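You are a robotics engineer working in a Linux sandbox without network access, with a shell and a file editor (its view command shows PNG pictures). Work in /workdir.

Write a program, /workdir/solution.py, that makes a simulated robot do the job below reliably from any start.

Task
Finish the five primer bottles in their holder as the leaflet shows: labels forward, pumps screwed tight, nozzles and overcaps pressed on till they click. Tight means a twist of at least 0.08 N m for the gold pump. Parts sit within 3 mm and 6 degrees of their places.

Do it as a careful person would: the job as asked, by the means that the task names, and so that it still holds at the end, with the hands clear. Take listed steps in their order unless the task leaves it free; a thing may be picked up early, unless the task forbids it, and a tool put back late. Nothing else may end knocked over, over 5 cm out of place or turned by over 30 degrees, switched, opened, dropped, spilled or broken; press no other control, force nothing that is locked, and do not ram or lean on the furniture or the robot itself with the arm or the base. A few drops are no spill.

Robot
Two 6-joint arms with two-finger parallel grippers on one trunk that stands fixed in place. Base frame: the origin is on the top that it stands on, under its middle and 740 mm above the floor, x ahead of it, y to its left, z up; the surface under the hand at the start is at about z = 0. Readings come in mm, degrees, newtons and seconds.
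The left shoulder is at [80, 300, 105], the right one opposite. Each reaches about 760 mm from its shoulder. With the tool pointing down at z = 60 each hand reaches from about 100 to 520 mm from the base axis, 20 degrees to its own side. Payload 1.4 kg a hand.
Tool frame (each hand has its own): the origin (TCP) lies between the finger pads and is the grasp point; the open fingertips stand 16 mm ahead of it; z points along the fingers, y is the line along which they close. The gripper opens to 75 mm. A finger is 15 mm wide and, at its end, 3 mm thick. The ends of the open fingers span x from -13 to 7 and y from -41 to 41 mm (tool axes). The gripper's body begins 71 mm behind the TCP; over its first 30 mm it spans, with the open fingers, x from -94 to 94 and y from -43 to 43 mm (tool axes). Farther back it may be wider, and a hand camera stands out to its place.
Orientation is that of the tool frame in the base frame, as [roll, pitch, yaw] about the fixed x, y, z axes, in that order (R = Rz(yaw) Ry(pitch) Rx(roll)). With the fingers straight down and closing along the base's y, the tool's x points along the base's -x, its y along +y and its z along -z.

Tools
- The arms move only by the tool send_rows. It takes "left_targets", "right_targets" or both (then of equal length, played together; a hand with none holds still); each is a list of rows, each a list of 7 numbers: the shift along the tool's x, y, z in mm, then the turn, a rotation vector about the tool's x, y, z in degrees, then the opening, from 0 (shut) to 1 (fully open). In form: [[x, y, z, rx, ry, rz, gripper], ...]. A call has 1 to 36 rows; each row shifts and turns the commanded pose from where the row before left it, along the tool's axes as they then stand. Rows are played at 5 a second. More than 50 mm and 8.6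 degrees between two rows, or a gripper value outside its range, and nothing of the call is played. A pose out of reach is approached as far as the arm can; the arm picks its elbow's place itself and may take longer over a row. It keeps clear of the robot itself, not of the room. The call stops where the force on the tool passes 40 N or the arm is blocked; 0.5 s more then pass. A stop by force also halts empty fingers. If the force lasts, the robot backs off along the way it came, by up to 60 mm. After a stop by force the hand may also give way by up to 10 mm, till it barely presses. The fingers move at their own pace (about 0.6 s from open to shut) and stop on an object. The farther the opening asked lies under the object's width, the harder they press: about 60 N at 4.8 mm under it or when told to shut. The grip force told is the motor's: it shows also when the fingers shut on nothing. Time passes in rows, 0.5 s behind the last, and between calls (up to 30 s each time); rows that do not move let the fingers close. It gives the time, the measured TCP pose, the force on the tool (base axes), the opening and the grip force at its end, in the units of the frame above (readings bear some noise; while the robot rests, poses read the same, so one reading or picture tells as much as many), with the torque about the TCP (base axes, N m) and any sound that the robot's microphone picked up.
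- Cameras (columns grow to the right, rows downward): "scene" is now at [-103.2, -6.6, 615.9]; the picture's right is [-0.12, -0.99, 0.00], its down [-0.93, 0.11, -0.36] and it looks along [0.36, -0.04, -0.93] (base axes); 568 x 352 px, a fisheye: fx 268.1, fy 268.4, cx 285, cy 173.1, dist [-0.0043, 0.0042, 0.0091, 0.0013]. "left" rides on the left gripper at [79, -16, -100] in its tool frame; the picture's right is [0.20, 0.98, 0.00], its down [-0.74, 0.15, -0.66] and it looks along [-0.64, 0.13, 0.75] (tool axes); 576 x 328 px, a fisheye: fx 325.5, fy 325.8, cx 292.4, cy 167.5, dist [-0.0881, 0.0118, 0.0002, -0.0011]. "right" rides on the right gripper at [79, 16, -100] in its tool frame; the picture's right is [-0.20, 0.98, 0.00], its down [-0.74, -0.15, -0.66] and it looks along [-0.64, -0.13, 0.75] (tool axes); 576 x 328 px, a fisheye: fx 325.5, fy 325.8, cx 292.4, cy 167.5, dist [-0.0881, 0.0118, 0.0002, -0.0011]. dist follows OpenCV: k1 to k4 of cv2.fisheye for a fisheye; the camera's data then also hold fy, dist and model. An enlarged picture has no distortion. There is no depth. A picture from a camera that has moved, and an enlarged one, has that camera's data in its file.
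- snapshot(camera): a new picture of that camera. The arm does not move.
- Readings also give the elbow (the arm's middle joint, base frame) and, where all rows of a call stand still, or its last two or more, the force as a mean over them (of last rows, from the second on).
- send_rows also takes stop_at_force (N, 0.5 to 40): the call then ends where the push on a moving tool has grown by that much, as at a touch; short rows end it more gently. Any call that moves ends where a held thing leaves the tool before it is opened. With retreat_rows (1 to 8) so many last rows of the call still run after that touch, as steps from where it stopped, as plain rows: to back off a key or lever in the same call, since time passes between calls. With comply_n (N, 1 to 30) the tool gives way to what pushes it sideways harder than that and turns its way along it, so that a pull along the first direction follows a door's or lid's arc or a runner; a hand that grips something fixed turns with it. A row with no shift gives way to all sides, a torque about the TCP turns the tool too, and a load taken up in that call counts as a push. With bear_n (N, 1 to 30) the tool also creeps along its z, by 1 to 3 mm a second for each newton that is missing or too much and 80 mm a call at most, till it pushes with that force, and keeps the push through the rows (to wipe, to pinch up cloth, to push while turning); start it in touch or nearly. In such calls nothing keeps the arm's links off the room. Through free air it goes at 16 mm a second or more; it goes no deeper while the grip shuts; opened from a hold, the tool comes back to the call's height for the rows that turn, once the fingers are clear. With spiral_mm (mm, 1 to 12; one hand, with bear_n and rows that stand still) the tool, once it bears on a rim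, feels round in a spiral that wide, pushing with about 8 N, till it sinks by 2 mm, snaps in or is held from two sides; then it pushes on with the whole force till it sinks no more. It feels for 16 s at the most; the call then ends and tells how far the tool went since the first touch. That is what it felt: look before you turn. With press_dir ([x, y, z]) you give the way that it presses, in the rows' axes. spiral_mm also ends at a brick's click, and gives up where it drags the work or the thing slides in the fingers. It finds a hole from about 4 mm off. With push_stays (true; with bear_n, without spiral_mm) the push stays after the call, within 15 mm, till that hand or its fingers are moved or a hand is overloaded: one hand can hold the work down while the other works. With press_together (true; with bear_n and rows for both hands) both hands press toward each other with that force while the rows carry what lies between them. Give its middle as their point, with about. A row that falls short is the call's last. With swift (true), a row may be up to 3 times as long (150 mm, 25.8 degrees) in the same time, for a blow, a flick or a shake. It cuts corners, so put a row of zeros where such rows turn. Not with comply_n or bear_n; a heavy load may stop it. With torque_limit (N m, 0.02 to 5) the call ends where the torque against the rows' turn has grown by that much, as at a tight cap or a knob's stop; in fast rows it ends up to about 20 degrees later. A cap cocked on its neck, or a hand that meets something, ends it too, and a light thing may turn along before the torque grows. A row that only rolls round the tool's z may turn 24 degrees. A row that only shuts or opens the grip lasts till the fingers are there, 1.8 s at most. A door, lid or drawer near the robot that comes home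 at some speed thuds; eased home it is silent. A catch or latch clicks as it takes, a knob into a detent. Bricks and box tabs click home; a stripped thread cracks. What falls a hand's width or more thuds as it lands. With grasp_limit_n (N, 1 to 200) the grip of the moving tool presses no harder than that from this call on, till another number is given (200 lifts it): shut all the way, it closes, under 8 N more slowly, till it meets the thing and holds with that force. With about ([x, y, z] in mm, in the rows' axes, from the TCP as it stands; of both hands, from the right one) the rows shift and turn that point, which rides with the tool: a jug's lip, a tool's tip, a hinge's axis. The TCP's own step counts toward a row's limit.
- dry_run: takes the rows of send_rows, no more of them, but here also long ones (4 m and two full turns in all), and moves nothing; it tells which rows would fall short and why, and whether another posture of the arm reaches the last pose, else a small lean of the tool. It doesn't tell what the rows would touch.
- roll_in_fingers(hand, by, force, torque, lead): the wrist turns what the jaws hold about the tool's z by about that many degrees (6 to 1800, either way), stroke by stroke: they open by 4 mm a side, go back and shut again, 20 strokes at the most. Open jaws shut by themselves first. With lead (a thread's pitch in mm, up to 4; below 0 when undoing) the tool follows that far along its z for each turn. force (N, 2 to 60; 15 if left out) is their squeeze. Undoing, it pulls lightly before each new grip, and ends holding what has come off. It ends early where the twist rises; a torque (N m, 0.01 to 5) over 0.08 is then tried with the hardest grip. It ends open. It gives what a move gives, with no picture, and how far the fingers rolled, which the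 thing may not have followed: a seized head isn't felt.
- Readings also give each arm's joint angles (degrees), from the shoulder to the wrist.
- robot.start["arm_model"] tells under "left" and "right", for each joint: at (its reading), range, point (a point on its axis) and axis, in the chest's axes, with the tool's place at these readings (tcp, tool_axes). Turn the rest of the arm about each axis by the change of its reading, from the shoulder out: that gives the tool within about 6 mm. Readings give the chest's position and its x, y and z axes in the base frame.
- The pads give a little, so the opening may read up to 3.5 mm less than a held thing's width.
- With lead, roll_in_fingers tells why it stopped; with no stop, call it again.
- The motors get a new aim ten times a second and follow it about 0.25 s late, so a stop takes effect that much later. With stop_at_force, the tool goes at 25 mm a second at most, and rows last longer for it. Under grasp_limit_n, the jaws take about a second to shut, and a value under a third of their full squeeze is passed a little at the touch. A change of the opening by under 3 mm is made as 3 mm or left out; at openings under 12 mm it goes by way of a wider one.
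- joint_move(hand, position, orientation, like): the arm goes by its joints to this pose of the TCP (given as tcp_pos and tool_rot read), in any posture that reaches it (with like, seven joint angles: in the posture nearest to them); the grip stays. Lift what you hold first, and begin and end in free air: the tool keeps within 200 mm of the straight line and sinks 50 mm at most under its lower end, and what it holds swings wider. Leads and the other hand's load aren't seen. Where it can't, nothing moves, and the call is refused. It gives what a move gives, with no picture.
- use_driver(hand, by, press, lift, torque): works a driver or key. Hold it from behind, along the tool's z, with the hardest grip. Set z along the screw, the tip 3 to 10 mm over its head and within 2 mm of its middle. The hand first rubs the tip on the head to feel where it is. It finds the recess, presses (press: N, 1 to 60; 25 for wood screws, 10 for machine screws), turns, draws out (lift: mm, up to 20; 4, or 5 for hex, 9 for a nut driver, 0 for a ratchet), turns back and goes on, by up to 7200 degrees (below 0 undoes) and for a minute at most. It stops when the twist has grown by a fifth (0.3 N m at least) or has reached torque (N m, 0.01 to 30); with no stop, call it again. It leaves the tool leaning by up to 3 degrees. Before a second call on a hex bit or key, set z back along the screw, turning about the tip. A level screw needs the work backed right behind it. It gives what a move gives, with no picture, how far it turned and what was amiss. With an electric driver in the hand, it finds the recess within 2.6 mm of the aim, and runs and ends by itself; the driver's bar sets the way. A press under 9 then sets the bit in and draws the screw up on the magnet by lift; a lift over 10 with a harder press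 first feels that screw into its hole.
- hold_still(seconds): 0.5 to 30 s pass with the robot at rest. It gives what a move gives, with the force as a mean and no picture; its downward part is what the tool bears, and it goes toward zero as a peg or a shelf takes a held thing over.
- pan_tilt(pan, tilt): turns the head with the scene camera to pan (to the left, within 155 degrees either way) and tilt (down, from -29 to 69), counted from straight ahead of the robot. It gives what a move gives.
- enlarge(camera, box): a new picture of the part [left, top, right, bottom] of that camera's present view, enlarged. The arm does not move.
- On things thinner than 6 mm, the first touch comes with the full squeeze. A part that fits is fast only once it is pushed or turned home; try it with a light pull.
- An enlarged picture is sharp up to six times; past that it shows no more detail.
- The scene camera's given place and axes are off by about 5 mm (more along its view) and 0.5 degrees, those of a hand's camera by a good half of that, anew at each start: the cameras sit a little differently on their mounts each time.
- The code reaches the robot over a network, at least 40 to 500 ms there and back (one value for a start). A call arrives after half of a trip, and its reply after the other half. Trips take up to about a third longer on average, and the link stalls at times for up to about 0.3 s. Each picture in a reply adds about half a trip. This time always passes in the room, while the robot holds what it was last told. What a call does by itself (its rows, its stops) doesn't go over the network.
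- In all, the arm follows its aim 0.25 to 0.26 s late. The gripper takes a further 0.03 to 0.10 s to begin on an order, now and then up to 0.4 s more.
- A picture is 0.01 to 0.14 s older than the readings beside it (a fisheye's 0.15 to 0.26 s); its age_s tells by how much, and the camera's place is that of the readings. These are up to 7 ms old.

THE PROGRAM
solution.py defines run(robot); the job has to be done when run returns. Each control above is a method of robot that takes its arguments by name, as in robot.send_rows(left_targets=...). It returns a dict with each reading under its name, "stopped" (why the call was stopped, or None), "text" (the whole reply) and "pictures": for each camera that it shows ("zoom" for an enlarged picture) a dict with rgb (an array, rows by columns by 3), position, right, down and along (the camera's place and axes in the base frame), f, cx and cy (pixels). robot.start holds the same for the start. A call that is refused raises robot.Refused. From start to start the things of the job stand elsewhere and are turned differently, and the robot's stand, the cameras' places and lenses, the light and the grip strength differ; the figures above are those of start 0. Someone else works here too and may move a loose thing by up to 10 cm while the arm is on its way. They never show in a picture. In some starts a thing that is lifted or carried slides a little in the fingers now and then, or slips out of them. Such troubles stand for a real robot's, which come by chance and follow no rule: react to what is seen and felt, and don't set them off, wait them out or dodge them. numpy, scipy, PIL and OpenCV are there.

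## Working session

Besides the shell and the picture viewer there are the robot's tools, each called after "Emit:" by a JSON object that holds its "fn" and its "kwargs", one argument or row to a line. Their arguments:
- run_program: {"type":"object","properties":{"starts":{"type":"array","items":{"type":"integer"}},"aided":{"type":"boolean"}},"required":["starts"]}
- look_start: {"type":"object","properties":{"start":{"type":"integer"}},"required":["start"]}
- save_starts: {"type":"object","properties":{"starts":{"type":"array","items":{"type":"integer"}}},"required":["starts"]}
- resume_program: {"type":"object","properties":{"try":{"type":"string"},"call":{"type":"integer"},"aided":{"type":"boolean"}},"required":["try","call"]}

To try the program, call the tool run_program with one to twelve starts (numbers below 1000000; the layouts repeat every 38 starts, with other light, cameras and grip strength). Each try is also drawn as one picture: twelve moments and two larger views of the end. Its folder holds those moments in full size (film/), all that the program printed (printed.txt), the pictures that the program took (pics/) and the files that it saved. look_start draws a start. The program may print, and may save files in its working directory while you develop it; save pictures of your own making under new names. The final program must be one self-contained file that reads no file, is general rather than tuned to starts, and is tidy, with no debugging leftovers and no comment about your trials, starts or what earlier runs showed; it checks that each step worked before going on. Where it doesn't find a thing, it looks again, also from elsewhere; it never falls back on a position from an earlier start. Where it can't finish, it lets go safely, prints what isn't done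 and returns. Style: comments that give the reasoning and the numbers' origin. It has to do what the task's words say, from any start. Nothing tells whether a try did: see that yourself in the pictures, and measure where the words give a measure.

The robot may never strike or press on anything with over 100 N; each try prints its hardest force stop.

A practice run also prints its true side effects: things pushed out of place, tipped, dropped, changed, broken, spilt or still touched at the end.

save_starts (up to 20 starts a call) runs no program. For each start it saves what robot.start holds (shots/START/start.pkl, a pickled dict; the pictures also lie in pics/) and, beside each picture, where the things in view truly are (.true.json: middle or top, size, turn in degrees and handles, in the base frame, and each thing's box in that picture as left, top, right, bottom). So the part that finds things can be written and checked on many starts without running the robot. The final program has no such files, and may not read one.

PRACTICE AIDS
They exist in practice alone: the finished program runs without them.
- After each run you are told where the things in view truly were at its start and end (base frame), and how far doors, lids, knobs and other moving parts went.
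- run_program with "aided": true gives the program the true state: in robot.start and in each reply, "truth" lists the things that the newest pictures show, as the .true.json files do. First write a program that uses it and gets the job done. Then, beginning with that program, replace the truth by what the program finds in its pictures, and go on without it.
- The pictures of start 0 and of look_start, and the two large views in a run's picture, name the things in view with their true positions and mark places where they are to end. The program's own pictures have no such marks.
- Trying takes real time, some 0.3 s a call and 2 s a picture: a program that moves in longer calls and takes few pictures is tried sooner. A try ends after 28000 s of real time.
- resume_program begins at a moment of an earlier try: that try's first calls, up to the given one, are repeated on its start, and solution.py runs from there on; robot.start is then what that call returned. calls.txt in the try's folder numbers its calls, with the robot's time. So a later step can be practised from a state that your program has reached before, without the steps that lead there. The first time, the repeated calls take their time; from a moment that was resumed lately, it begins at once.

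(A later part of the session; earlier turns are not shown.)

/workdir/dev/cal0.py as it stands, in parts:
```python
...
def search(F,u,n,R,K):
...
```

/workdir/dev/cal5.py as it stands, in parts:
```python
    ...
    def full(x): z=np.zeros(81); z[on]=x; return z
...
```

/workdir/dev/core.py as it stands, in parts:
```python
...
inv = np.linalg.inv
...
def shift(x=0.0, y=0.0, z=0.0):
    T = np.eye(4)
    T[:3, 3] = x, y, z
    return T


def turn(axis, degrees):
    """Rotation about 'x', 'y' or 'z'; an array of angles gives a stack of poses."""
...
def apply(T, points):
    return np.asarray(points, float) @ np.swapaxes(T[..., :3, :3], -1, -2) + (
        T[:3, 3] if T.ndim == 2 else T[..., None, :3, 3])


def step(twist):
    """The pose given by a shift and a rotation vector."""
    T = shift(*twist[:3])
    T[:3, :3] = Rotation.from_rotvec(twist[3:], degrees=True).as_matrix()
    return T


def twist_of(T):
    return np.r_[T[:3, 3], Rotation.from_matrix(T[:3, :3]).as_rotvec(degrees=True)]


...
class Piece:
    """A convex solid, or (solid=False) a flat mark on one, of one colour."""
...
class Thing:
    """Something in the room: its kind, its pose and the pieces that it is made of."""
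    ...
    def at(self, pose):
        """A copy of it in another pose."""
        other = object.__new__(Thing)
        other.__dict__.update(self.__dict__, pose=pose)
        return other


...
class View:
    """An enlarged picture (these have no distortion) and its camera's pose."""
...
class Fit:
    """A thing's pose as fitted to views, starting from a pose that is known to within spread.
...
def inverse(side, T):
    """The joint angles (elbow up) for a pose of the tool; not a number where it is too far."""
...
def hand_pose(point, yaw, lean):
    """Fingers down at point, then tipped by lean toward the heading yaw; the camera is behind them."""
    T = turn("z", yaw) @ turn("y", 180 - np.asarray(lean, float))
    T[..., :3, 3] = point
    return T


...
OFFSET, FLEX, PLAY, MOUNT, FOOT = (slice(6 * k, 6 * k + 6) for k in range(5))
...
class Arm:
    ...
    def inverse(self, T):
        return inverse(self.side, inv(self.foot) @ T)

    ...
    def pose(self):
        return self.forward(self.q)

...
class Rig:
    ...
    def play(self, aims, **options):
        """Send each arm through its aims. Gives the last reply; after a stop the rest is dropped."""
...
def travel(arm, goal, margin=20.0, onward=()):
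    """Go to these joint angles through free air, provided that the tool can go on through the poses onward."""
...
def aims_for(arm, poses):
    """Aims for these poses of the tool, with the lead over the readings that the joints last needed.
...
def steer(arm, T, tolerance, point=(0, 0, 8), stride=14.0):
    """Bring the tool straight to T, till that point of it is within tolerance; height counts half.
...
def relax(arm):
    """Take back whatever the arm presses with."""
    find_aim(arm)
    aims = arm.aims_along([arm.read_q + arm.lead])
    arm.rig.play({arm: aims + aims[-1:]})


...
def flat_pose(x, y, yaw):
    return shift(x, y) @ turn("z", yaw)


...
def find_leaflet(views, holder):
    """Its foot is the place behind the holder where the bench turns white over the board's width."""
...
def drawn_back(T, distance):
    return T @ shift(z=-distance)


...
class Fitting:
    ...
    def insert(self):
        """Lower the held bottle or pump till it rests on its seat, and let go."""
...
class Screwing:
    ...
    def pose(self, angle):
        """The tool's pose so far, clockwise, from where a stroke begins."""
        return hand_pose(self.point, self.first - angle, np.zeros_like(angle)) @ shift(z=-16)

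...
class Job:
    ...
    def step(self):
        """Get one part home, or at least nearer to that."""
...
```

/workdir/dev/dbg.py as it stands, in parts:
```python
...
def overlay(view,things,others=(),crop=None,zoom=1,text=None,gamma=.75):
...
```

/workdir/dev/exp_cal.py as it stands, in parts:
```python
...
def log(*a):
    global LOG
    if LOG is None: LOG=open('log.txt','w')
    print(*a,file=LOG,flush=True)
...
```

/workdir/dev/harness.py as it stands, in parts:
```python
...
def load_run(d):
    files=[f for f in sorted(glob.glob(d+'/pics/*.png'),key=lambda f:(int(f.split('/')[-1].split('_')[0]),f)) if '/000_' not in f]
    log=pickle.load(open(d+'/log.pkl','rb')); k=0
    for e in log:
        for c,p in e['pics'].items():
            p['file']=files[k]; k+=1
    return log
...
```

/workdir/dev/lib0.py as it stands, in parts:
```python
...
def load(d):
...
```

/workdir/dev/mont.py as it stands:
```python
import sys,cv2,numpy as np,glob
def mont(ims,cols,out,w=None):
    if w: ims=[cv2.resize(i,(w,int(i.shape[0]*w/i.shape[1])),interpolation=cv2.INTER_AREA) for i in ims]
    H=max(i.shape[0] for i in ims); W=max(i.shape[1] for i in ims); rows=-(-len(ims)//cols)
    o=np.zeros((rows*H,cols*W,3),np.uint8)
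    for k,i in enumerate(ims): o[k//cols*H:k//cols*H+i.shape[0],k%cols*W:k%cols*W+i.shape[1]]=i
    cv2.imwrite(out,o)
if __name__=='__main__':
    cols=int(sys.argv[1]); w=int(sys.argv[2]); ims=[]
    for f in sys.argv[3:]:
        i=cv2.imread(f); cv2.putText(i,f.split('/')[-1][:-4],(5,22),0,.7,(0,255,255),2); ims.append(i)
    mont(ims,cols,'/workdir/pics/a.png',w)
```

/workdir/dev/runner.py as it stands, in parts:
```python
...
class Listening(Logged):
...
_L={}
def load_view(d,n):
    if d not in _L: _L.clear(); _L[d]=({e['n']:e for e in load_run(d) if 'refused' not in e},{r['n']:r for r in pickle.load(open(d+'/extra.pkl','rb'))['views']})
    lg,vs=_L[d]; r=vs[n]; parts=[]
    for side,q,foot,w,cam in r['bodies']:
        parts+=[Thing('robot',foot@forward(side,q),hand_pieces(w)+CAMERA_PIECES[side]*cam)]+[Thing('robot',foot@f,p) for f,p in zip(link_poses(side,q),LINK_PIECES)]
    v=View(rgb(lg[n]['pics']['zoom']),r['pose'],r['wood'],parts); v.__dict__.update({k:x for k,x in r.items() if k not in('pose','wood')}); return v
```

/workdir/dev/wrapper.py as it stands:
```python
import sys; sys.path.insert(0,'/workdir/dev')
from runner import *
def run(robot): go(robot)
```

```bash
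cd /workdir/dev; cat > t57.py <<'E'
from runner import *
import glob
for run in sys.argv[1:]:
    d='/workdir/runs/'+run
    cks=sorted(int(x.split('ck')[-1][:-4]) for x in glob.glob(d+'/ck*'))
    job=pickle.load(open(f'{d}/ck{cks[1]}.pkl','rb')); g=job.rig
    lf=[t for t in g.things if t.kind=='leaflet'][0]
    L={e['n']:e for e in pickle.load(open(d+'/log.pkl','rb'))}
    vs=pickle.load(open(d+'/extra.pkl','rb'))['views']
    ns=[r['n'] for r in vs if cks[0]<r['n']<cks[0]+18 and L[r['n']]['args'].get('camera')=='scene']
    views=[load_view(d,n) for n in ns]
    print(run,'head err',twist_of(g.head_error).round(1),'leaflet',twist_of(lf.pose).round(1),'rel holder',twist_of(inv(job.holder.pose)@lf.pose).round(1))
    new=find_leaflet(views,job.holder); print('   refound',twist_of(new.pose).round(1))
    fit=Fit(views,lf,[],(8,8,.01,.01,.5,3),reach=14,pivot=lf.pose[:3,3]); print('   refit',twist_of(fit.pose).round(1),round(fit.score,2),round(fit.seen,2),fit.count)
    fit=Fit(views,lf,[],(8,8,.01,.01,3,3),reach=14,pivot=lf.pose[:3,3]); print('   refit',twist_of(fit.pose).round(1),round(fit.score,2),round(fit.seen,2),fit.count)
E
python t57.py 033_start2 033_start3 033_start6 033_start11 028_start0 028_start1 028_start7 2>&1 | tail -30
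```

```text
033_start2 head err [-1.9 -0.9 -1.5  0.4 -0.1  0.1] leaflet [532.9 -41.9   0.    0.    0.1  -1.3] rel holder [232.8  13.4   0.   -0.    0.1  -1. ]
   refound [542.5 -40.4  -0.   -0.   -0.7  -1.4]
   refit [542.5 -39.7  -0.    0.   -1.8  -1.4] 0.73 0.23 102
   refit [542.6 -39.3  -0.    0.   -4.1  -1.3] 0.82 0.23 100
033_start3 head err [ -7.6  -2.1 -12.4  -0.7  -0.1   0.3] leaflet [546.8  91.7   0.   -0.   -0.3   0.5] rel holder [248.   -9.5   0.   -0.   -0.3   0.6]
   refound [538.7  98.4  -0.    0.   -1.9   0.2]
   refit [538.7  98.4   0.   -0.   -1.8   0.2] 0.71 0.27 115
   refit [538.8  98.5   0.   -0.   -3.5   0.2] 0.77 0.27 116
033_start6 head err [ -4.   -2.3 -10.4  -0.4  -0.    0.4] leaflet [484.1  50.   -0.   -0.    0.1   0.7] rel holder [235.2  -3.5  -0.   -0.    0.1   0.6]
   refound [482.1  53.    0.    0.   -2.    0.2]
   refit [482.1  53.    0.   -0.   -1.9   0.2] 0.82 0.28 141
   refit [482.1  53.1   0.   -0.   -2.9   0.2] 0.85 0.27 139
033_start11 head err [ 0.4 -4.6 -6.5  0.   0.   0.3] leaflet [488.8 241.9   0.   -0.    0.3  -0.4] rel holder [186.6  41.1   0.   -0.    0.3  -0.4]
   refound [498.7 243.5   0.    0.   -0.3  -0.6]
   refit [498.7 243.5   0.    0.   -0.2  -0.6] 0.73 0.27 140
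   refit [498.8 243.5  -0.1   0.   -0.4  -0.6] 0.71 0.27 140
028_start0 head err [ 0.  -4.1  1.4 -0.1 -0.2  0.1] leaflet [519.  -19.2  -0.    0.   -0.3   1.3] rel holder [217.  -15.9  -0.    0.   -0.3   1.6]
   refound [521.9 -19.5  -0.    0.   -0.2   1.3]
   refit [522.  -19.4  -0.   -0.   -0.4   1.3] 0.74 0.26 121
   refit [521.9 -18.4  -0.   -0.   -4.3   1.2] 0.78 0.25 122
028_start1 head err [-3.1 -0.5 -4.6 -0.1 -0.4  0.5] leaflet [540.3 107.4  -0.   -0.   -0.    1.9] rel holder [237.9  63.2  -0.   -0.   -0.    2.4]
   refound [540.8 116.1  -0.    0.    0.2   1.4]
   refit [540.8 116.1   0.    0.    0.2   1.4] 0.75 0.25 125
   refit [540.8 114.2  -0.   -0.1  -3.8   1.3] 0.78 0.25 124
028_start7 head err [ 2.5 -1.4 -3.8 -0.7  0.4 -0.2] leaflet [504.5  63.   -0.   -0.   -0.1  -1.5] rel holder [253.1  63.2  -0.   -0.   -0.1  -1.2]
   refound [493.2  56.1   0.    0.   -1.4  -1. ]
   refit [493.2  56.1   0.    0.   -1.2  -1. ] 0.77 0.26 135
   refit [493.2  56.   -0.    0.   -1.8  -1. ] 0.78 0.26 135
```

```bash
cd /workdir/dev; grep -n "def overlay" -A22 exp_cal.py | head -60; sed -n '/^class Fit/,/^def /p' src/p2_vision.py | head -70
```

```text
class Fit:
    """A thing's pose as fitted to views, starting from a pose that is known to within spread.

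    spread holds six standard deviations: shifts along and turns about axes (a 3 x 3 matrix
    of columns), through the point pivot. Afterwards score is the share of the visible
    outline that lies on edges, count the number of its points, and seen their share of all.
    """

    def __init__(self, views, thing, others, spread, reach=6.0, axes=np.eye(3), pivot=None, start=None, plain=False):
        pivot = thing.middle if pivot is None else pivot
        frame = np.kron(np.eye(2), axes)
        prior = frame @ np.diag(1 / np.square(spread)) @ frame.T
        self.pose, self.pivot, self.plain = thing.pose if start is None else start, pivot, plain
        self.score = self.seen = self.count = 0
        self.information = np.zeros((6, 6))
        for pixels in np.r_[np.geomspace(max(reach, 2.0), 2.0, 4), 2.0]:
            current = thing.at(self.pose)
            found = [self._measure(view, current, [o for o in others if o is not thing], pixels) for view in views]
            found = [each for each in found if each]
            if not found:
                self.score = self.seen = self.count = 0
                return
            slopes, offsets, worth, noise, seen = (np.concatenate(column) for column in zip(*found))
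            so_far, change = motion_between(thing.pose, self.pose, pivot), np.zeros(6)
            for width in (pixels, pixels / 2, pixels / 3):
                miss = offsets - slopes @ change
                weight = worth / noise ** 2 / (1 + (miss / width) ** 2) ** 2
                self.information = slopes.T @ (slopes * weight[:, None])
                change = np.linalg.solve(self.information + prior, slopes.T @ (weight * offsets) - prior @ so_far)
            self.pose = moved(self.pose, change, pivot)
            tolerance = 1.0 + noise.min() / 3
            self.score = np.mean(np.minimum(worth / 0.5, 1) * (abs(offsets - slopes @ change) < tolerance))
            self.seen, self.count = seen.max(), len(offsets)
        self.covariance = inv(self.information + prior)

    def _measure(self, view, thing, others, reach):
        outline = Outline(view, thing, others, count=220, plain=self.plain)
        count = len(outline.pixels)
        if count < 10:
            return None
        offsets, worth = outline.edges(reach)
        flat = (outline.pixels - view.centre) / view.f
        in_camera = np.c_[outline.normals, -(outline.normals * flat).sum(1)]
        along = in_camera @ view.pose[:3, :3].T * (view.f / view.depth(outline.points))[:, None]
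        slopes = np.c_[along, np.radians(np.cross(outline.points - self.pivot, along))]
        # Neighbouring edge points err alike, so together they count as about 25 independent
        # ones, each good to 0.4 px or to the 0.1 mm that the shapes are known to.
        noise = np.hypot(0.4, 0.1 * outline.scale) * np.sqrt(max(count / 25, 1))
        return slopes, offsets, worth, np.full(count, noise), [count / outline.total]
```

```bash
cd /workdir/dev; grep -rn "def draw\|def overlay\|def show" *.py | head; sed -n 1,70p exp_cal.py | cut -c1-220
```

```text
core.py:359:    def shows(self, pixels, border=4):
core.py:1519:    def shown(self, view):
core.py:1633:def drawn_back(T, distance):
dbg.py:4:def overlay(view,things,others=(),crop=None,zoom=1,text=None,gamma=.75):
exp_cal.py:53:    def show(s,view,things,others=(),text=''):
maps.py:3:def draw(things,k=0.62,box=(-60,680,-620,660),text='',marks=()):
t6.py:20:def draw(H,ks,cols,grid):
"""Common start of experiments: calibrate, and take the parts from the stored truth."""
from core import *
from harness import *
import os,warnings; warnings.simplefilter('ignore')
np.set_printoptions(precision=1,suppress=True,linewidth=200)
LOG=None
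def log(*a):
    global LOG
    if LOG is None: LOG=open('log.txt','w')
    print(*a,file=LOG,flush=True)
def truth_parts(st):
    parts=[]
    for t in truth_of(st):
        k=t['name'].split(); k=k[0] if k[-1]=='bottle' else k[-1]; c=np.array(t['centre'],float)
        if k=='pump': parts.append(Thing(k,shift(*c)@turn('z',t['yaw']+90)@turn('y',90)@shift(z=-43)))
        else: parts.append(Thing(k,shift(c[0],c[1],0)@turn('z',t['yaw']+90)))
    return parts
def setup(robot):
    st=int(os.getcwd().split('start')[-1]); g=Rig(robot); record_views(g,robot)
    g.play({a:a.aims_along([PARKED],1) for a in g.arms})
    sq=np.array([(1,1,0),(1,-1,0),(-1,1,0),(-1,-1,0)])
    g.turn_head(0,58); v=g.look(None,np.array([300,50,0])+sq*(100,480,0))
    H=find_holder([v]); H.pose=Fit([v],H,[],[10,10,.01,.01,.01,3],reach=8).pose
    K=Thing('rack',H.pose@shift(60,-240))
    g.things=[H,K,*[Thing('robot',np.eye(4),p) for p in TRUNK]]+[Thing('other',H.pose,p) for p in FITTINGS]
    cal=Calibration(g,[H,K]); robot.tag='cal'
    for pan in (30,0,-30):
        g.turn_head(pan,58); cal.sight(None,g.look(None,np.vstack([H.corners(),K.corners()])))
    g.things.append(find_leaflet([v],H))
    for a in g.arms:
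        cal.run(a,9); travel(a,PARKED)
    g.cal,g.H,g.K=cal,H,K
    robot.tag='survey'; survey(g,H,KINDS,8); g.parts=[t for t in g.things if t.kind in KINDS]
    log('sightings',[(type(s).__name__[0],s.arm and s.arm.name[0]) for s in cal.sightings])
    log('rack',twist_of(inv(H.pose)@K.pose),'holder',twist_of(H.pose))
    for a in g.arms: log(a.name,a.errors[OFFSET],a.errors[MOUNT],a.errors[FOOT])
    log('checkpoint at call',robot.n)
    checkpoint(g,g,'rig.pkl')
    return g
from dbg import overlay
class Tracer:
    def __init__(s,g,robot): s.g,s.robot,s.ims=g,robot,[]; HOOK[:]=[s]
    def __call__(s,what,*a):
        n=s.robot.n
        if what in('measure','hold'):
            view,thing,fit,others=a; d=motion_between(thing.pose,fit.pose,fit.pivot)
            if what=='hold': arm=[x for x in s.g.arms if x.held is thing][0]; d=np.kron(np.eye(2),arm.pose[:3,:3].T)@d
            log(f'  [{n}] {what} {thing.kind} score {fit.score:.2f} seen {fit.seen:.2f} moved',d)
            s.show(view,[thing.at(fit.pose)],others,f'{n} {what} {fit.score:.2f}')
        elif what=='gripped': log(f'  [{n}] gripped width',a[0].width,'force',s.g.readings[a[0].name+'_finger_force'])
        elif what=='match': pass
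        else: log(f'  [{n}]',what,*a)
    def show(s,view,things,others=(),text=''):
        os.makedirs('dbg',exist_ok=True); cv2.imwrite(f'dbg/{s.robot.n:04d}_{len(s.ims)%10}.jpg',overlay(view,things,others,text=text)); s.ims.append(1)
def resume(robot,path):
    g=pickle.load(open(path,'rb')); g.robot=robot; g.readings=robot.start; record_views(g,robot); return g
def brief(r):
    keep=[l for l in r['text'].split('\n') if not any(k in l for k in('_tcp_pos','tool_rot','joint angles','elbow','chest','head pan','joints allow','clock','_ft_force','wrist_torque','gripper_width','finger_force','mean
    return f"stopped={r['stopped']} "+' | '.join(keep)
def felt(a,r): return np.array(r[a.name+'_ft_force']),np.array(r[a.name+'_wrist_torque'])*100
def ck(g,robot,what=''):
    log('checkpoint',robot.n,what); checkpoint(g,g,f'ck{robot.n}.pkl')
def seat(g,a,p,b,label='seat'):
    v=look_at(a,b.point(65),70); bp=measure(v,b,g.besides(b),3,(2,2,1,.3,.3,1)); pp=measure(v,p,g.besides(p),4,(2,2,4,3,3,.1),pivot=p.point(GRIPS[p.kind][0].height))
    if bp is not None and pp is not None: d=inv(bp)@pp; h=GRIPS[p.kind][0].height; log('  '+label,apply(d,(0,0,h))-(0,0,h),'tilt',d[:2,2]*57.3); return d
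def put_pump(g,a,p,b):
    goal=b.pose@shift(z=16); poses,scores=rate_placings(a,p,a.hold,goal,[p,b]); k=scores.argmax(); spin=turn('z',10*k)
    travel(a,reachable(a,raised(poses[k],60+15)),15); glide(a,raised(poses[k],60+8))
    v=look_at(a,b.point(105),95); measure_hold(a,v,(1,.3,1.5,.7,3,1))
    bp=measure(v,b,g.besides(b),4,(2,2,1,.3,.3,1))
```

```bash
cd /workdir/dev; cat > t58.py <<'E'
from runner import *
import glob
ims=[]
for run in sys.argv[1:]:
    d='/workdir/runs/'+run
    cks=sorted(int(x.split('ck')[-1][:-4]) for x in glob.glob(d+'/ck*'))
    job=pickle.load(open(f'{d}/ck{cks[1]}.pkl','rb')); g=job.rig
    lf=[t for t in g.things if t.kind=='leaflet'][0]
    L={e['n']:e for e in pickle.load(open(d+'/log.pkl','rb'))}
    vs=pickle.load(open(d+'/extra.pkl','rb'))['views']
    v0=load_view(d,vs[0]['n']); v0=View(rgb(_L[d][0][vs[0]['n']]['pics']['zoom']) if 0 else rgb(L[vs[0]['n']]['pics']['zoom']),v0.pose@g.head_error,vs[0]['wood'],v0.robot_parts)
    ns=[r['n'] for r in vs if cks[0]<r['n']<cks[0]+18 and L[r['n']]['args'].get('camera')=='scene']
    views=[load_view(d,n) for n in ns]
    fit=Fit(views+[v0],lf,[],(8,8,.01,.01,3,3),reach=14,pivot=lf.pose[:3,3]); print('   refit',twist_of(fit.pose).round(1),round(fit.score,2),round(fit.seen,2),fit.count)
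    for k,v in enumerate([v0,views[3]]):
        cv2.imwrite(f'/workdir/pics/lf_{run}_{k}.jpg',overlay(v,[lf.at(fit.pose)],[],text=run)); ims.append(f'/workdir/pics/lf_{run}_{k}.jpg')
os.system('python mont.py 2 780 '+' '.join(ims))
E
python t58.py 033_start6 033_start11
```

```text
Traceback (most recent call last):
  File "/workdir/dev/t58.py", line 11, in <module>
    v0=load_view(d,vs[0]['n']); v0=View(rgb(_L[d][0][vs[0]['n']]['pics']['zoom']) if 0 else rgb(L[vs[0]['n']]['pics']['zoom']),v0.pose@g.head_error,vs[0]['wood'],v0.robot_parts)
                                                                                            ~~~^^^^^^^^^^^^^^^^^^^^^^^^^^^^^^^
  File "/workdir/dev/harness.py", line 26, in rgb
    def rgb(p): return dict(p,rgb=cv2.imread(p['file'])[:,:,::-1].copy())
                                             ~^^^^^^^^
KeyError: 'file'
```

View /workdir/pics/a.png

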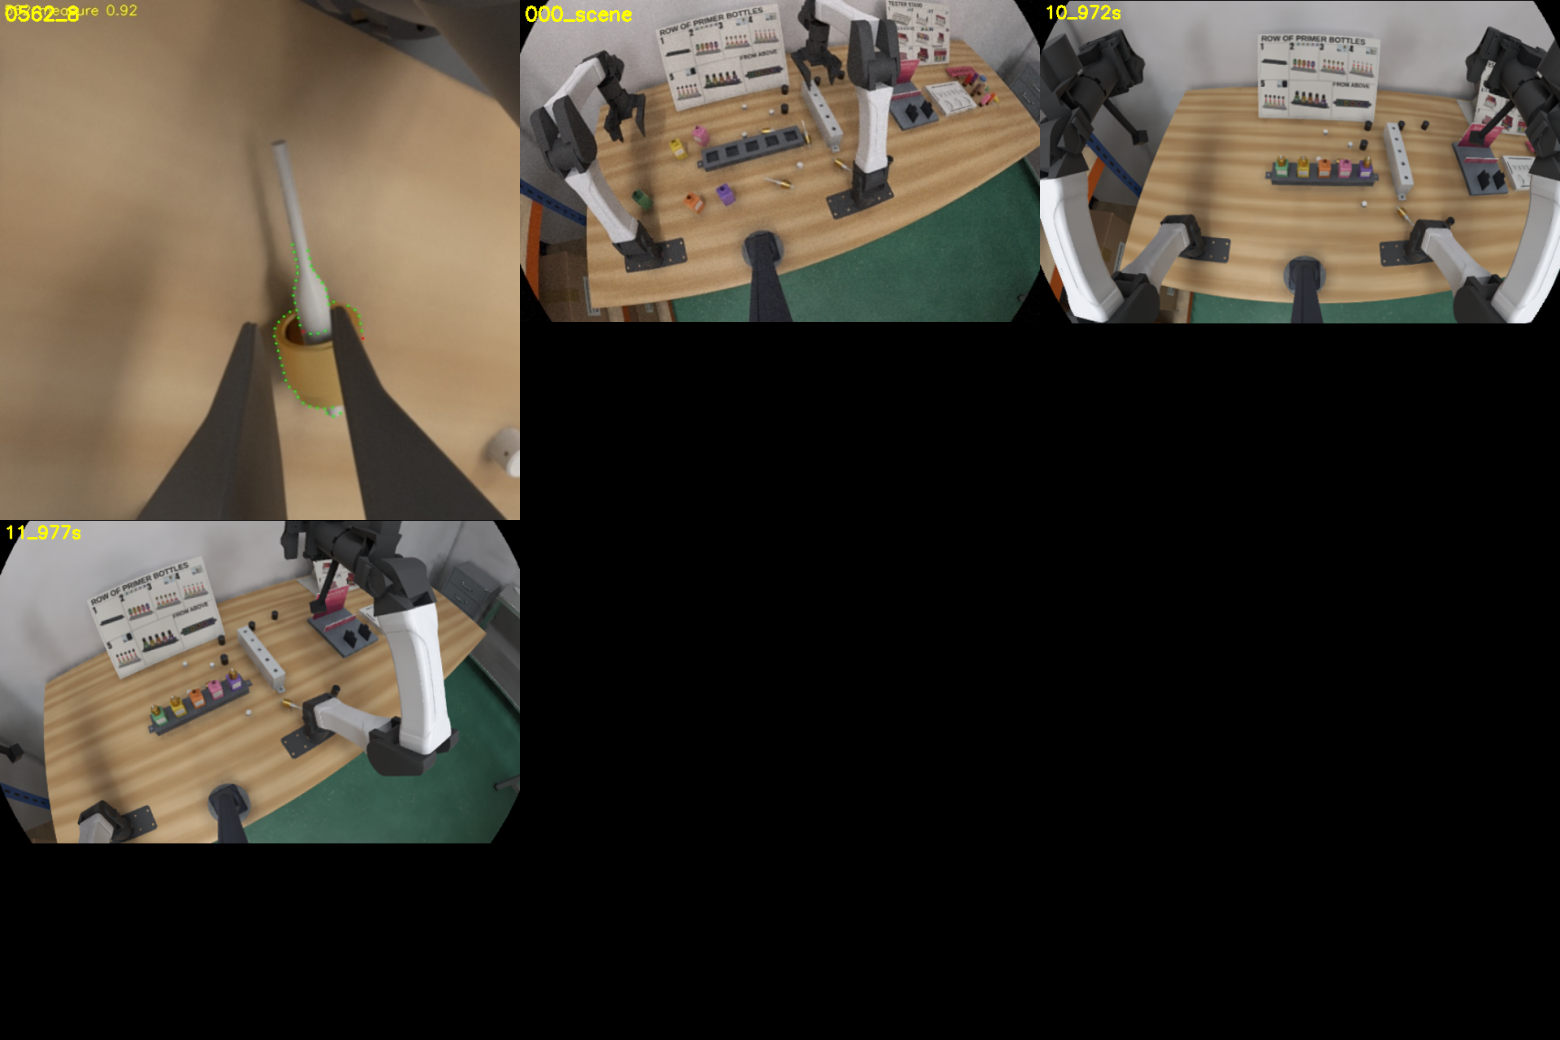

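```bash
cd /workdir/dev; cat > exp_hull3.py <<'E'
from runner import *
def run(robot):
    robot=Listening(robot); robot.views=[]
    job=pickle.load(open('/workdir/runs/033_start2/ck79.pkl','rb')); g=job.rig; g.robot=robot; g.readings=robot.start
    arm=g.arms[0]; lf=[t for t in g.things if t.kind=='leaflet'][0]; lf.pose=flat_pose(542.5,-40,-1.4)
    for z in (35,120,220,300):
        P=apply(lf.pose,(z*np.tan(np.radians(30)),150,z)); arm.opening=15.
        T=hand_pose(P,0,50 if z<200 else 75)@shift(z=-16)
        try:
            travel(arm,arm.inverse(drawn_back(T,50))); steer(arm,drawn_back(T,28),0.8); rec=[]
            for h in np.arange(26,-26,-2.):
                r=g.play({arm:aims_for(arm,[drawn_back(T,h)]*2)}); tip=apply(inv(lf.pose),apply(arm.pose,(0,0,16))); back=-apply(inv(T),arm.pose[:3,3])[2]
                rec.append((float(h),round(float(back),1),tip.round(1).tolist(),r['left_ft_force'][0]))
                if back-h>7: break
            log(z,rec[-6:]); relax(arm); steer(arm,drawn_back(T,50),3)
        except Trouble as t: log('trouble',z,t)
E
cat > /workdir/solution.py <<'E'
import sys; sys.path.insert(0,'/workdir/dev')
from exp_hull3 import run
E
```

```text
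(no output)
```

Emit:
{"fn": "resume_program", "kwargs": {
  "try": "033_start2",
  "call": 79
}}

```text
start 2: the program ran to its end; ended at 189 s after 76 calls; force stops 0; side effects: none; picture: runs/036_start2/film.png
truly, at the start (base frame, mm): green primer bottle middle [221.0, 301.0, 38.0], turned -141.0 degrees; yellow primer bottle middle [354.0, 171.0, 38.0], turned -74.0 degrees; orange primer bottle middle [169.0, 143.0, 38.0], turned -46.0 degrees; pink primer bottle middle [380.0, 93.0, 38.0], turned 50.0 degrees; purple primer bottle middle [168.0, 54.0, 38.0], turned 17.0 degrees; gold pump middle [171.0, -92.0, 12.0], turned 144.0 degrees; white nozzle middle [358.0, -38.0, 7.0], turned 173.0 degrees; round overcap middle [134.0, -428.0, 15.0], turned 128.0 degrees; gold pump middle [273.0, -452.0, 12.0], turned -38.0 degrees; white nozzle middle [473.0, -63.0, 7.0], turned -166.0 degrees; round overcap middle [514.0, -345.0, 15.0], turned 165.0 degrees; gold pump middle [160.0, -288.0, 12.0], turned 125.0 degrees; white nozzle middle [421.0, -144.0, 7.0], turned 167.0 degrees; round overcap middle [416.0, -188.0, 15.0], turned 153.0 degrees; gold pump middle [298.0, -218.0, 21.0], turned -153.0 degrees; round overcap middle [504.0, -217.0, 15.0], turned 91.0 degrees
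truly, at the end (base frame, mm): green primer bottle middle [221.0, 301.0, 38.0], turned -141.0 degrees; yellow primer bottle middle [354.0, 171.0, 38.0], turned -74.0 degrees; orange primer bottle middle [169.0, 143.0, 38.0], turned -46.0 degrees; pink primer bottle middle [399.0, 84.0, 38.0], turned 48.0 degrees; purple primer bottle middle [168.0, 54.0, 38.0], turned 17.0 degrees; gold pump middle [171.0, -92.0, 12.0], turned 144.0 degrees; round overcap middle [134.0, -428.0, 15.0], turned 128.0 degrees; gold pump middle [273.0, -452.0, 12.0], turned -38.0 degrees; round overcap middle [514.0, -345.0, 15.0], turned 165.0 degrees; gold pump middle [160.0, -288.0, 12.0], turned 125.0 degrees; round overcap middle [416.0, -188.0, 15.0], turned 153.0 degrees; gold pump middle [298.0, -218.0, 21.0], turned -153.0 degrees; round overcap middle [504.0, -217.0, 15.0], turned 91.0 degrees; gold pump middle [343.0, -125.0, 12.0], turned 173.0 degrees; round overcap middle [524.0, -452.0, 15.0], turned 52.0 degrees; leaflet middle [643.0, -37.0, 133.0], turned -93.0 degrees
```

```bash
cd /workdir/dev; cp wrapper.py ../solution.py; sed 's/np.float64//g' /workdir/runs/036_start2/log.txt | cut -c1-300
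```

```text
trouble 35 the left hand has met something
120 [(0.0, 2.9, [68.9, 149.8, 124.0], -3.8), (-2.0, 1.7, [70.8, 149.7, 124.4], -3.6), (-4.0, 0.4, [73.0, 149.5, 125.1], -3.8), (-6.0, -0.5, [73.9, 149.1, 124.8], -2.9), (-8.0, -1.8, [75.8, 148.4, 125.0], -3.9), (-10.0, -2.2, [76.4, 148.3, 125.0], -5.8)]
220 [(-14.0, -9.3, [136.9, 148.8, 220.8], -4.0), (-16.0, -10.6, [138.8, 148.7, 222.7], -3.7), (-18.0, -13.1, [141.0, 149.0, 221.2], -7.6), (-20.0, -14.8, [142.9, 148.4, 221.8], -3.2), (-22.0, -17.0, [145.3, 148.6, 222.3], -3.7), (-24.0, -18.6, [147.0, 148.1, 222.4], -9.2)]
trouble 300 the left arm cannot go straight there
```

```bash
cd /workdir/dev; grep -l leaflet /workdir/shots/*/pics/*.true.json | head -3; cat > t58.py <<'E'
from runner import *
import glob
for length,lean in ((297,26),):
  for run in sys.argv[1:]:
    d='/workdir/runs/'+run
    cks=sorted(int(x.split('ck')[-1][:-4]) for x in glob.glob(d+'/ck*'))
    job=pickle.load(open(f'{d}/ck{cks[1]}.pkl','rb')); g=job.rig
    lf=[t for t in g.things if t.kind=='leaflet'][0]
    lf=Thing('leaflet',lf.pose,[Piece(apply(turn("y", lean), list(itertools.product((0, 3), (-210, 210), (0, length)))), "white")])
    L={e['n']:e for e in load_run(d) if 'refused' not in e}
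    vs=pickle.load(open(d+'/extra.pkl','rb'))['views']
    v0=load_view(d,vs[0]['n']); v0=View(rgb(L[vs[0]['n']]['pics']['zoom']),v0.pose@g.head_error,vs[0]['wood'],v0.robot_parts)
    ns=[r['n'] for r in vs if cks[0]<r['n']<cks[0]+18 and L[r['n']]['args'].get('camera')=='scene']
    views=[load_view(d,n) for n in ns]
    for vv in (views+[v0],[v0]):
        fit=Fit(vv,lf,[],(8,8,.01,.01,3,3),reach=14,pivot=lf.pose[:3,3]); print(run,'refit',twist_of(fit.pose).round(1),round(fit.score,2),round(fit.seen,2),fit.count)
    cv2.imwrite(f'/workdir/pics/lf_{run}.jpg',overlay(v0,[lf.at(fit.pose)],[],text=run))
os.system('python mont.py 2 780 /workdir/pics/lf_033_start6.jpg /workdir/pics/lf_033_start11.jpg')
E
python t58.py 033_start6 033_start11 033_start2 033_start3 028_start0 028_start1
```

```text
033_start6 refit [482.1  53.    0.    0.    1.5   0.2] 0.68 1.0 358
033_start6 refit [481.8  53.7   0.    0.    1.4   0.2] 0.58 1.0 220
033_start11 refit [498.6 243.5  -0.   -0.    3.6  -0.7] 0.64 1.0 368
033_start11 refit [498.4 241.    0.   -0.    1.1  -0.5] 0.59 1.0 220
033_start2 refit [542.6 -39.2  -0.    0.   -0.1  -1.4] 0.63 1.0 330
033_start2 refit [542.  -38.8   0.   -0.    1.2  -1.6] 0.56 1.0 220
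033_start3 refit [538.8  98.5   0.    0.    0.6   0.2] 0.64 1.0 344
033_start3 refit [538.5  99.1  -0.    0.    1.1   0.1] 0.59 1.0 220
028_start0 refit [521.9 -18.3   0.   -0.   -0.4   1.3] 0.61 1.0 348
028_start0 refit [521.4 -17.2  -0.    0.    1.5   1.1] 0.56 1.0 220
028_start1 refit [540.8 114.2   0.    0.    0.4   1.4] 0.65 1.0 352
028_start1 refit [541.  114.7  -0.    0.    1.8   1.3] 0.61 1.0 220
```

View /workdir/pics/a.png

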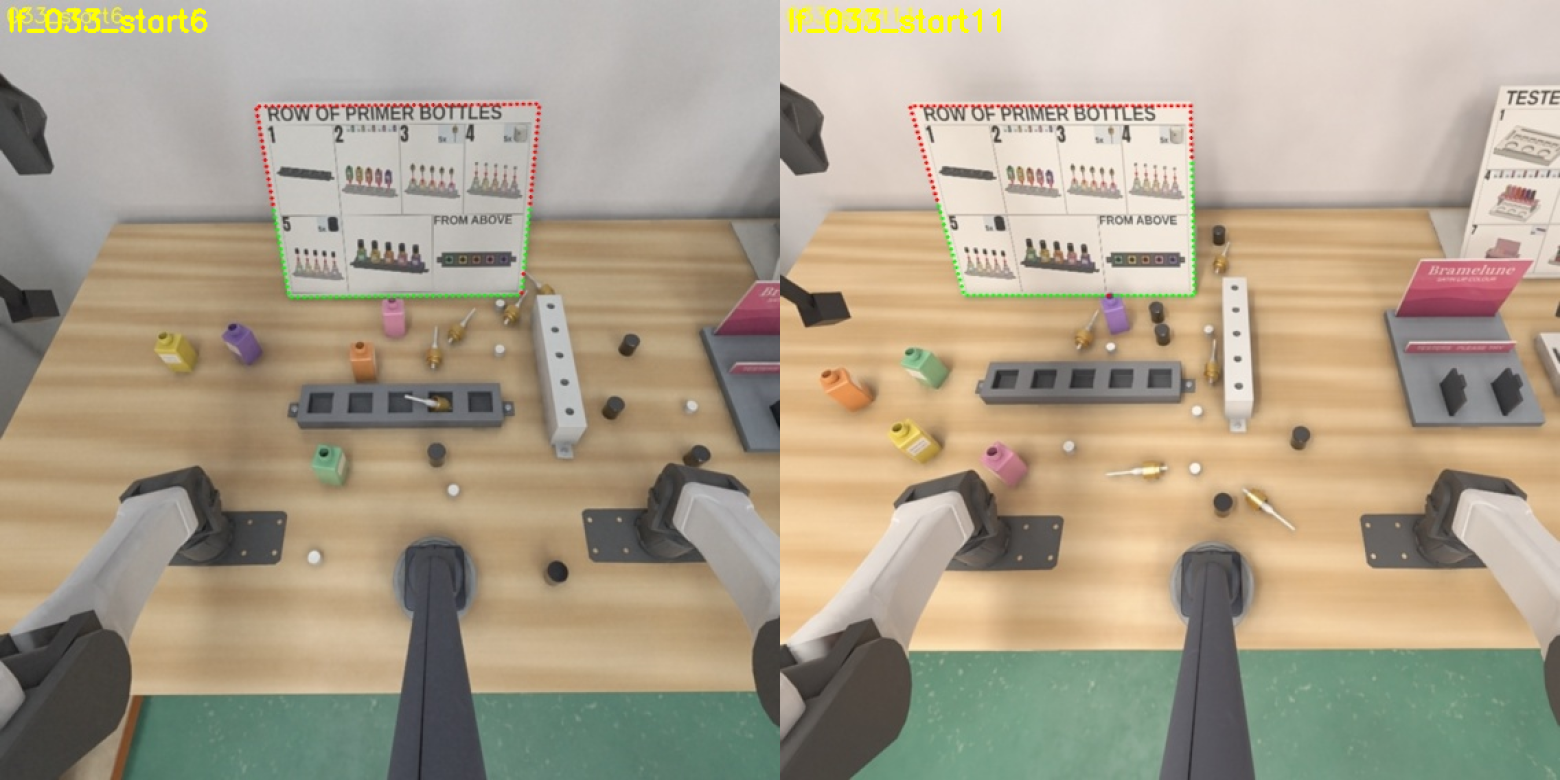

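```bash
cd /workdir/dev; cat > t59.py <<'E'
from runner import *
import glob,re
mx=np.full(6,-999.);mn=-mx
for d in sorted(glob.glob('/workdir/runs/0[23]*_start*')):
    if not os.path.exists(d+'/log.pkl'): continue
    try: L=pickle.load(open(d+'/log.pkl','rb'))
    except Exception: continue
    last=None; cnt=collections.Counter()
    for e in L:
        r=e.get('reply')
        if not r: continue
        if 'left_tcp_pos' in r:
            last=r
            for s in('left','right'):
                q=np.delete(r[s+'_joint angles'],2); mx=np.maximum(mx,q); mn=np.minimum(mn,q)
        if e['name']=='dry_run':
            t=r['text']; m=re.search(r'\(row (\d+): ([^;]*);',t); cnt[m.group(2)[:28] if m else 'ok']+=1
            if m and 'joint' in t and last and d[-10:]!='xx':
                k=[k for k in e['args'] if 'targets' in k][0]; s=k.split('_')[0]
                T=shift(*last[s+'_tcp_pos']); T[:3,:3]=Rotation.from_euler('xyz',last[s+'_tool_rot'],degrees=True).as_matrix()
                for row in e['args'][k][:int(m.group(1))]: T=T@step(row[:6])
                if cnt[m.group(2)[:28]]%5==1: print(d[-11:],e['n'],inverse(1 if s=='left' else -1,T),t[22:130])
    print(d[-11:],dict(cnt))
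print(mn,mx)
E
python t59.py 2>&1 | tail -40 | cut -c1-260; python - <<'E'
import pickle
s=pickle.load(open('/workdir/shots/2/start.pkl','rb'))
print([j['range'] for j in s['arm_model']['right']['joints']] if 'joints' in s['arm_model']['right'] else s['arm_model']['right'])
E
```

```text
/020_start0 {}
/021_start0 {}
/022_start0 {}
/023_start0 {}
/024_start0 {}
/026_start0 {'ok': 11, 'the arm would meet the robot': 124}
/026_start1 {'ok': 11}
/026_start3 {'ok': 6}
/026_start7 {'ok': 8}
/028_start0 {'ok': 100}
/028_start1 {'ok': 93}
/028_start3 {'ok': 41}
/028_start7 {'ok': 104}
029_start38 {'ok': 42}
029_start39 {'ok': 22}
029_start41 {'ok': 22}
029_start45 {'ok': 39}
030_start38 {'ok': 103}
030_start39 {'ok': 98, 'the arm would meet the other': 1}
030_start41 {'ok': 96}
030_start45 {'ok': 102}
031_start39 {'ok': 3}
032_start39 {'ok': 5, 'the arm would meet the robot': 1}
033_start11 {'ok': 89, 'the arm would meet the robot': 1}
/033_start2 583 [-12.  -18.9 127.4  89.1  74.3 -45.2] short: row 2 (row 2: joint 4 at its end (1 is at the shoulder); short by 7.0 mm and 0.0 degrees; another pos
/033_start2 591 [-10.9 -16.5 125.9  89.1  74.1 -44.8] short: row 1 (row 1: joint 4 at its end (1 is at the shoulder); short by 7.0 mm and 0.0 degrees; another pos
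/033_start2 599 [-11.3 -26.4 123.6  88.9  72.  -46.6] short: row 1 (row 1: joint 4 at its end (1 is at the shoulder); short by 8.0 mm and 2.0 degrees; another pos
/033_start2 607 [-11.9 -28.2 119.9  88.5  70.5 -47.6] short: row 1 (row 1: joint 4 at its end (1 is at the shoulder); short by 6.0 mm and 0.0 degrees; another pos
/033_start2 615 [-13.3 -29.2 114.5  89.   67.7 -50.5] short: row 1 (row 1: joint 4 at its end (1 is at the shoulder); short by 7.0 mm and 1.0 degrees; another pos
/033_start2 {'ok': 69, 'the arm would meet the robot': 5, 'joint 4 at its end (1 is at ': 25}
/033_start3 {'ok': 163}
/033_start6 {'ok': 263, 'the arm would meet the robot': 3}
[-122.4  -59.8   19.2  -59.2   24.2 -115.1] [ 93.6  69.  167.   87.3 167.  114.8]
{'at': [0.38, 26.66, 0.0, 73.59, 81.78, 89.84, 0.76], 'range': [[-148.0, 173.0], [-88.0, 118.0], [0.0, 0.0], [2.0, 175.0], [-88.0, 88.0], [2.0, 178.0], [-118.0, 118.0]], 'point': [[60.0, -300.0, -40.9], [80.0, -299.8, 0.0], [80.0, -299.8, 0.0], [198.4, -299.1, 236.0], [450.2, -297.4, 251.4], [487.1, -297.2, 176.1], [446.3, -297.4, 142.2]], 'axis': [[0.0, 0.0, 1.0], [-0.0066, 1.0, 0.0], [0.0, 0.0, 0.0], [-0.0066, 1.0, 0.0], [-0.0066, 1.0, 0.0], [-0.9994, -0.0066, 0.0354], [-0.0354, 0.0026, -0.9994]], 'slides': [False, False, False, False, False, False, False], 'tcp': [397.7, -296.7, 12.8], 'tool_axes': [[-0.9994, 0.0067, 0.0354], [0.0068, 1.0, 0.0023], [-0.0354, 0.0026, -0.9994]]}
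```

```bash
cd /workdir/dev; cat > t60.py <<'E'
from runner import *
d='/workdir/runs/033_start2'; L={e['n']:e for e in pickle.load(open(d+'/log.pkl','rb'))}
job=pickle.load(open(d+'/ck557.pkl','rb')); arm=job.rig.arms[1]; print(arm.errors[OFFSET],arm.errors[FLEX]*10,arm.errors[PLAY]*10)
T=arm.aim
for n in range(558,625):
    e=L[n]; rows=e['args'].get('right_targets')
    if e['name']=='send_rows' and rows:
        for r in rows: T=T@step(r[:6])
        if n>572: print(n,'aim',inverse(-1,T),'read',np.delete(e['reply']['right_joint angles'],2))
    if e['name']=='dry_run' and n in(575,583,591,599,607,615,623):
        U=T; print(n,e['reply']['text'][:110])
        for r in rows[:4]: U=U@step(r[:6]); print('     ',inverse(-1,U))
E
python t60.py
```

```text
[-0.5  0.9 -0.6  1.9 -0.5 -4.2] [ 0.   0.2 -0.1  6.5 16.6  0.1] [1.6 0.7 0.7 0.7 0.3 0.8]
573 aim [-11.4 -12.  146.7  63.2  74.1 -45.6] read [-12.9 -14.6 144.2  68.5  73.9 -46.4]
574 aim [-11.3 -15.4 141.4  72.7  73.  -45.7] read [-12.3 -16.4 139.6  75.1  73.7 -46.1]
575 right hand would fall short: row 2, 3, 4, 5 (row 2: the arm would meet the robot's body; short by 9.0 mm and 0
      [-12.3 -17.5 136.8  79.   73.7 -46. ]
      [-12.3 -18.4 133.9  82.8  73.7 -46. ]
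      [-12.2 -19.  130.8  86.5  73.6 -45.9]
      [-14.1 -25.9 130.8  86.8  72.4 -48.3]
580 aim [-10.8 -14.1 142.   71.2  72.7 -45.5] read [-12.5 -15.6 140.   73.9  73.6 -46.1]
581 aim [-10.8 -14.1 142.   71.2  72.7 -45.5] read [-11.9 -15.3 140.   73.8  73.6 -46. ]
582 aim [-10.3 -15.2 136.8  77.7  72.7 -45.3] read [-11.3 -16.5 135.2  79.8  73.5 -45.4]
583 right hand would fall short: row 2 (row 2: joint 4 at its end (1 is at the shoulder); short by 7.0 mm and 0.0 
      [-11.2 -17.4 132.3  83.6  73.5 -45.3]
      [-11.2 -17.9 129.3  87.2  73.5 -45.3]
      [-12.6 -23.1 129.4  87.2  72.5 -47.1]
      [-14.  -28.2 129.5  87.1  71.6 -48.8]
588 aim [ -9.7 -14.3 137.7  75.9  72.6 -44.8] read [-10.9 -15.6 135.7  78.3  73.4 -45. ]
589 aim [ -9.7 -14.3 137.7  75.9  72.6 -44.8] read [-10.8 -15.4 135.7  78.3  73.4 -45. ]
590 aim [ -9.1 -14.7 132.2  81.9  72.4 -44.3] read [-10.  -15.4 130.6  83.8  73.3 -44.5]
591 right hand would fall short: row 1 (row 1: joint 4 at its end (1 is at the shoulder); short by 7.0 mm and 0.0 
      [-10.1 -16.  127.6  87.4  73.2 -44.6]
      [-11.7 -22.7 127.7  87.3  72.  -46.7]
      [-13.3 -29.5 127.8  87.2  70.8 -48.8]
      [-13.  -30.9 125.1  83.5  72.5 -44.4]
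596 aim [ -8.6 -13.1 133.   79.8  72.3 -44. ] read [ -9.7 -14.2 131.   82.2  73.1 -44.3]
597 aim [ -8.6 -13.1 133.   79.8  72.3 -44. ] read [ -9.7 -14.3 131.2  82.2  73.2 -44.3]
598 aim [ -9.9 -21.2 129.6  83.2  70.9 -46. ] read [-10.3 -21.8 127.8  85.1  71.9 -45.9]
599 right hand would fall short: row 1 (row 1: joint 4 at its end (1 is at the shoulder); short by 8.0 mm and 2.0 
      [-11.3 -26.2 125.7  87.1  71.  -47.1]
      [-13.4 -31.5 125.6  87.1  69.4 -49.5]
      [-15.6 -36.8 125.5  87.   67.8 -52. ]
      [-15.1 -37.7 122.7  82.8  69.9 -46.7]
604 aim [ -8.6 -19.5 130.2  81.2  71.  -45.1] read [ -9.4 -20.4 128.2  83.2  71.7 -45.4]
605 aim [ -8.6 -19.5 130.2  81.2  71.  -45.1] read [ -9.4 -20.4 128.4  83.2  71.7 -45.3]
606 aim [-10.1 -26.8 126.7  83.   68.9 -47.5] read [-10.9 -27.  124.8  84.6  69.9 -47.5]
607 right hand would fall short: row 1 (row 1: joint 4 at its end (1 is at the shoulder); short by 6.0 mm and 0.0 
      [-11.3 -28.2 121.8  87.1  69.5 -47.9]
      [-13.  -32.  121.5  87.   68.1 -49.7]
      [-14.7 -35.8 121.2  86.9  66.7 -51.5]
      [-18.2 -39.9 121.2  86.8  64.  -55. ]
612 aim [ -9.3 -24.7 127.3  80.6  69.  -46.8] read [-10.3 -25.  124.9  82.9  69.8 -47.3]
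613 aim [ -9.3 -24.7 127.3  80.6  69.  -46.8] read [-10.3 -25.  124.9  82.9  69.8 -47.3]
614 aim [-10.4 -27.8 122.3  82.8  67.2 -48.5] read [-11.4 -27.8 119.9  84.9  67.9 -49. ]
615 right hand would fall short: row 1 (row 1: joint 4 at its end (1 is at the shoulder); short by 7.0 mm and 1.0 
      [-12.3 -29.4 117.1  86.9  67.1 -50. ]
      [-15.1 -34.9 116.2  86.6  64.6 -52.8]
      [-18.5 -39.  114.9  86.8  61.6 -56. ]
      [-17.5 -39.9 112.6  81.6  65.  -48.9]
620 aim [-10.  -25.5 122.3  81.1  66.9 -48.5] read [-11.1 -25.8 120.   83.3  67.6 -49.1]
621 aim [-10.  -25.5 122.3  81.1  66.9 -48.5] read [-11.  -25.8 120.   83.3  67.6 -49.1]
622 aim [-10.9 -27.  117.   82.9  65.2 -50. ] read [-11.2 -27.  114.6  84.7  66.  -49.9]
623 every row is in reach
      [-10.8 -29.  114.8  78.8  67.8 -44.5]
      [-10.7 -30.8 112.7  74.7  70.3 -39.1]
      [-10.5 -32.7 110.6  70.8  72.7 -33.9]
      [-10.4 -34.4 108.6  67.   75.1 -28.8]
624 aim [ -9.6 -45.9  95.5  42.3  90.5   4.1] read [ -8.6 -45.   92.7  44.   92.    3.5]
```

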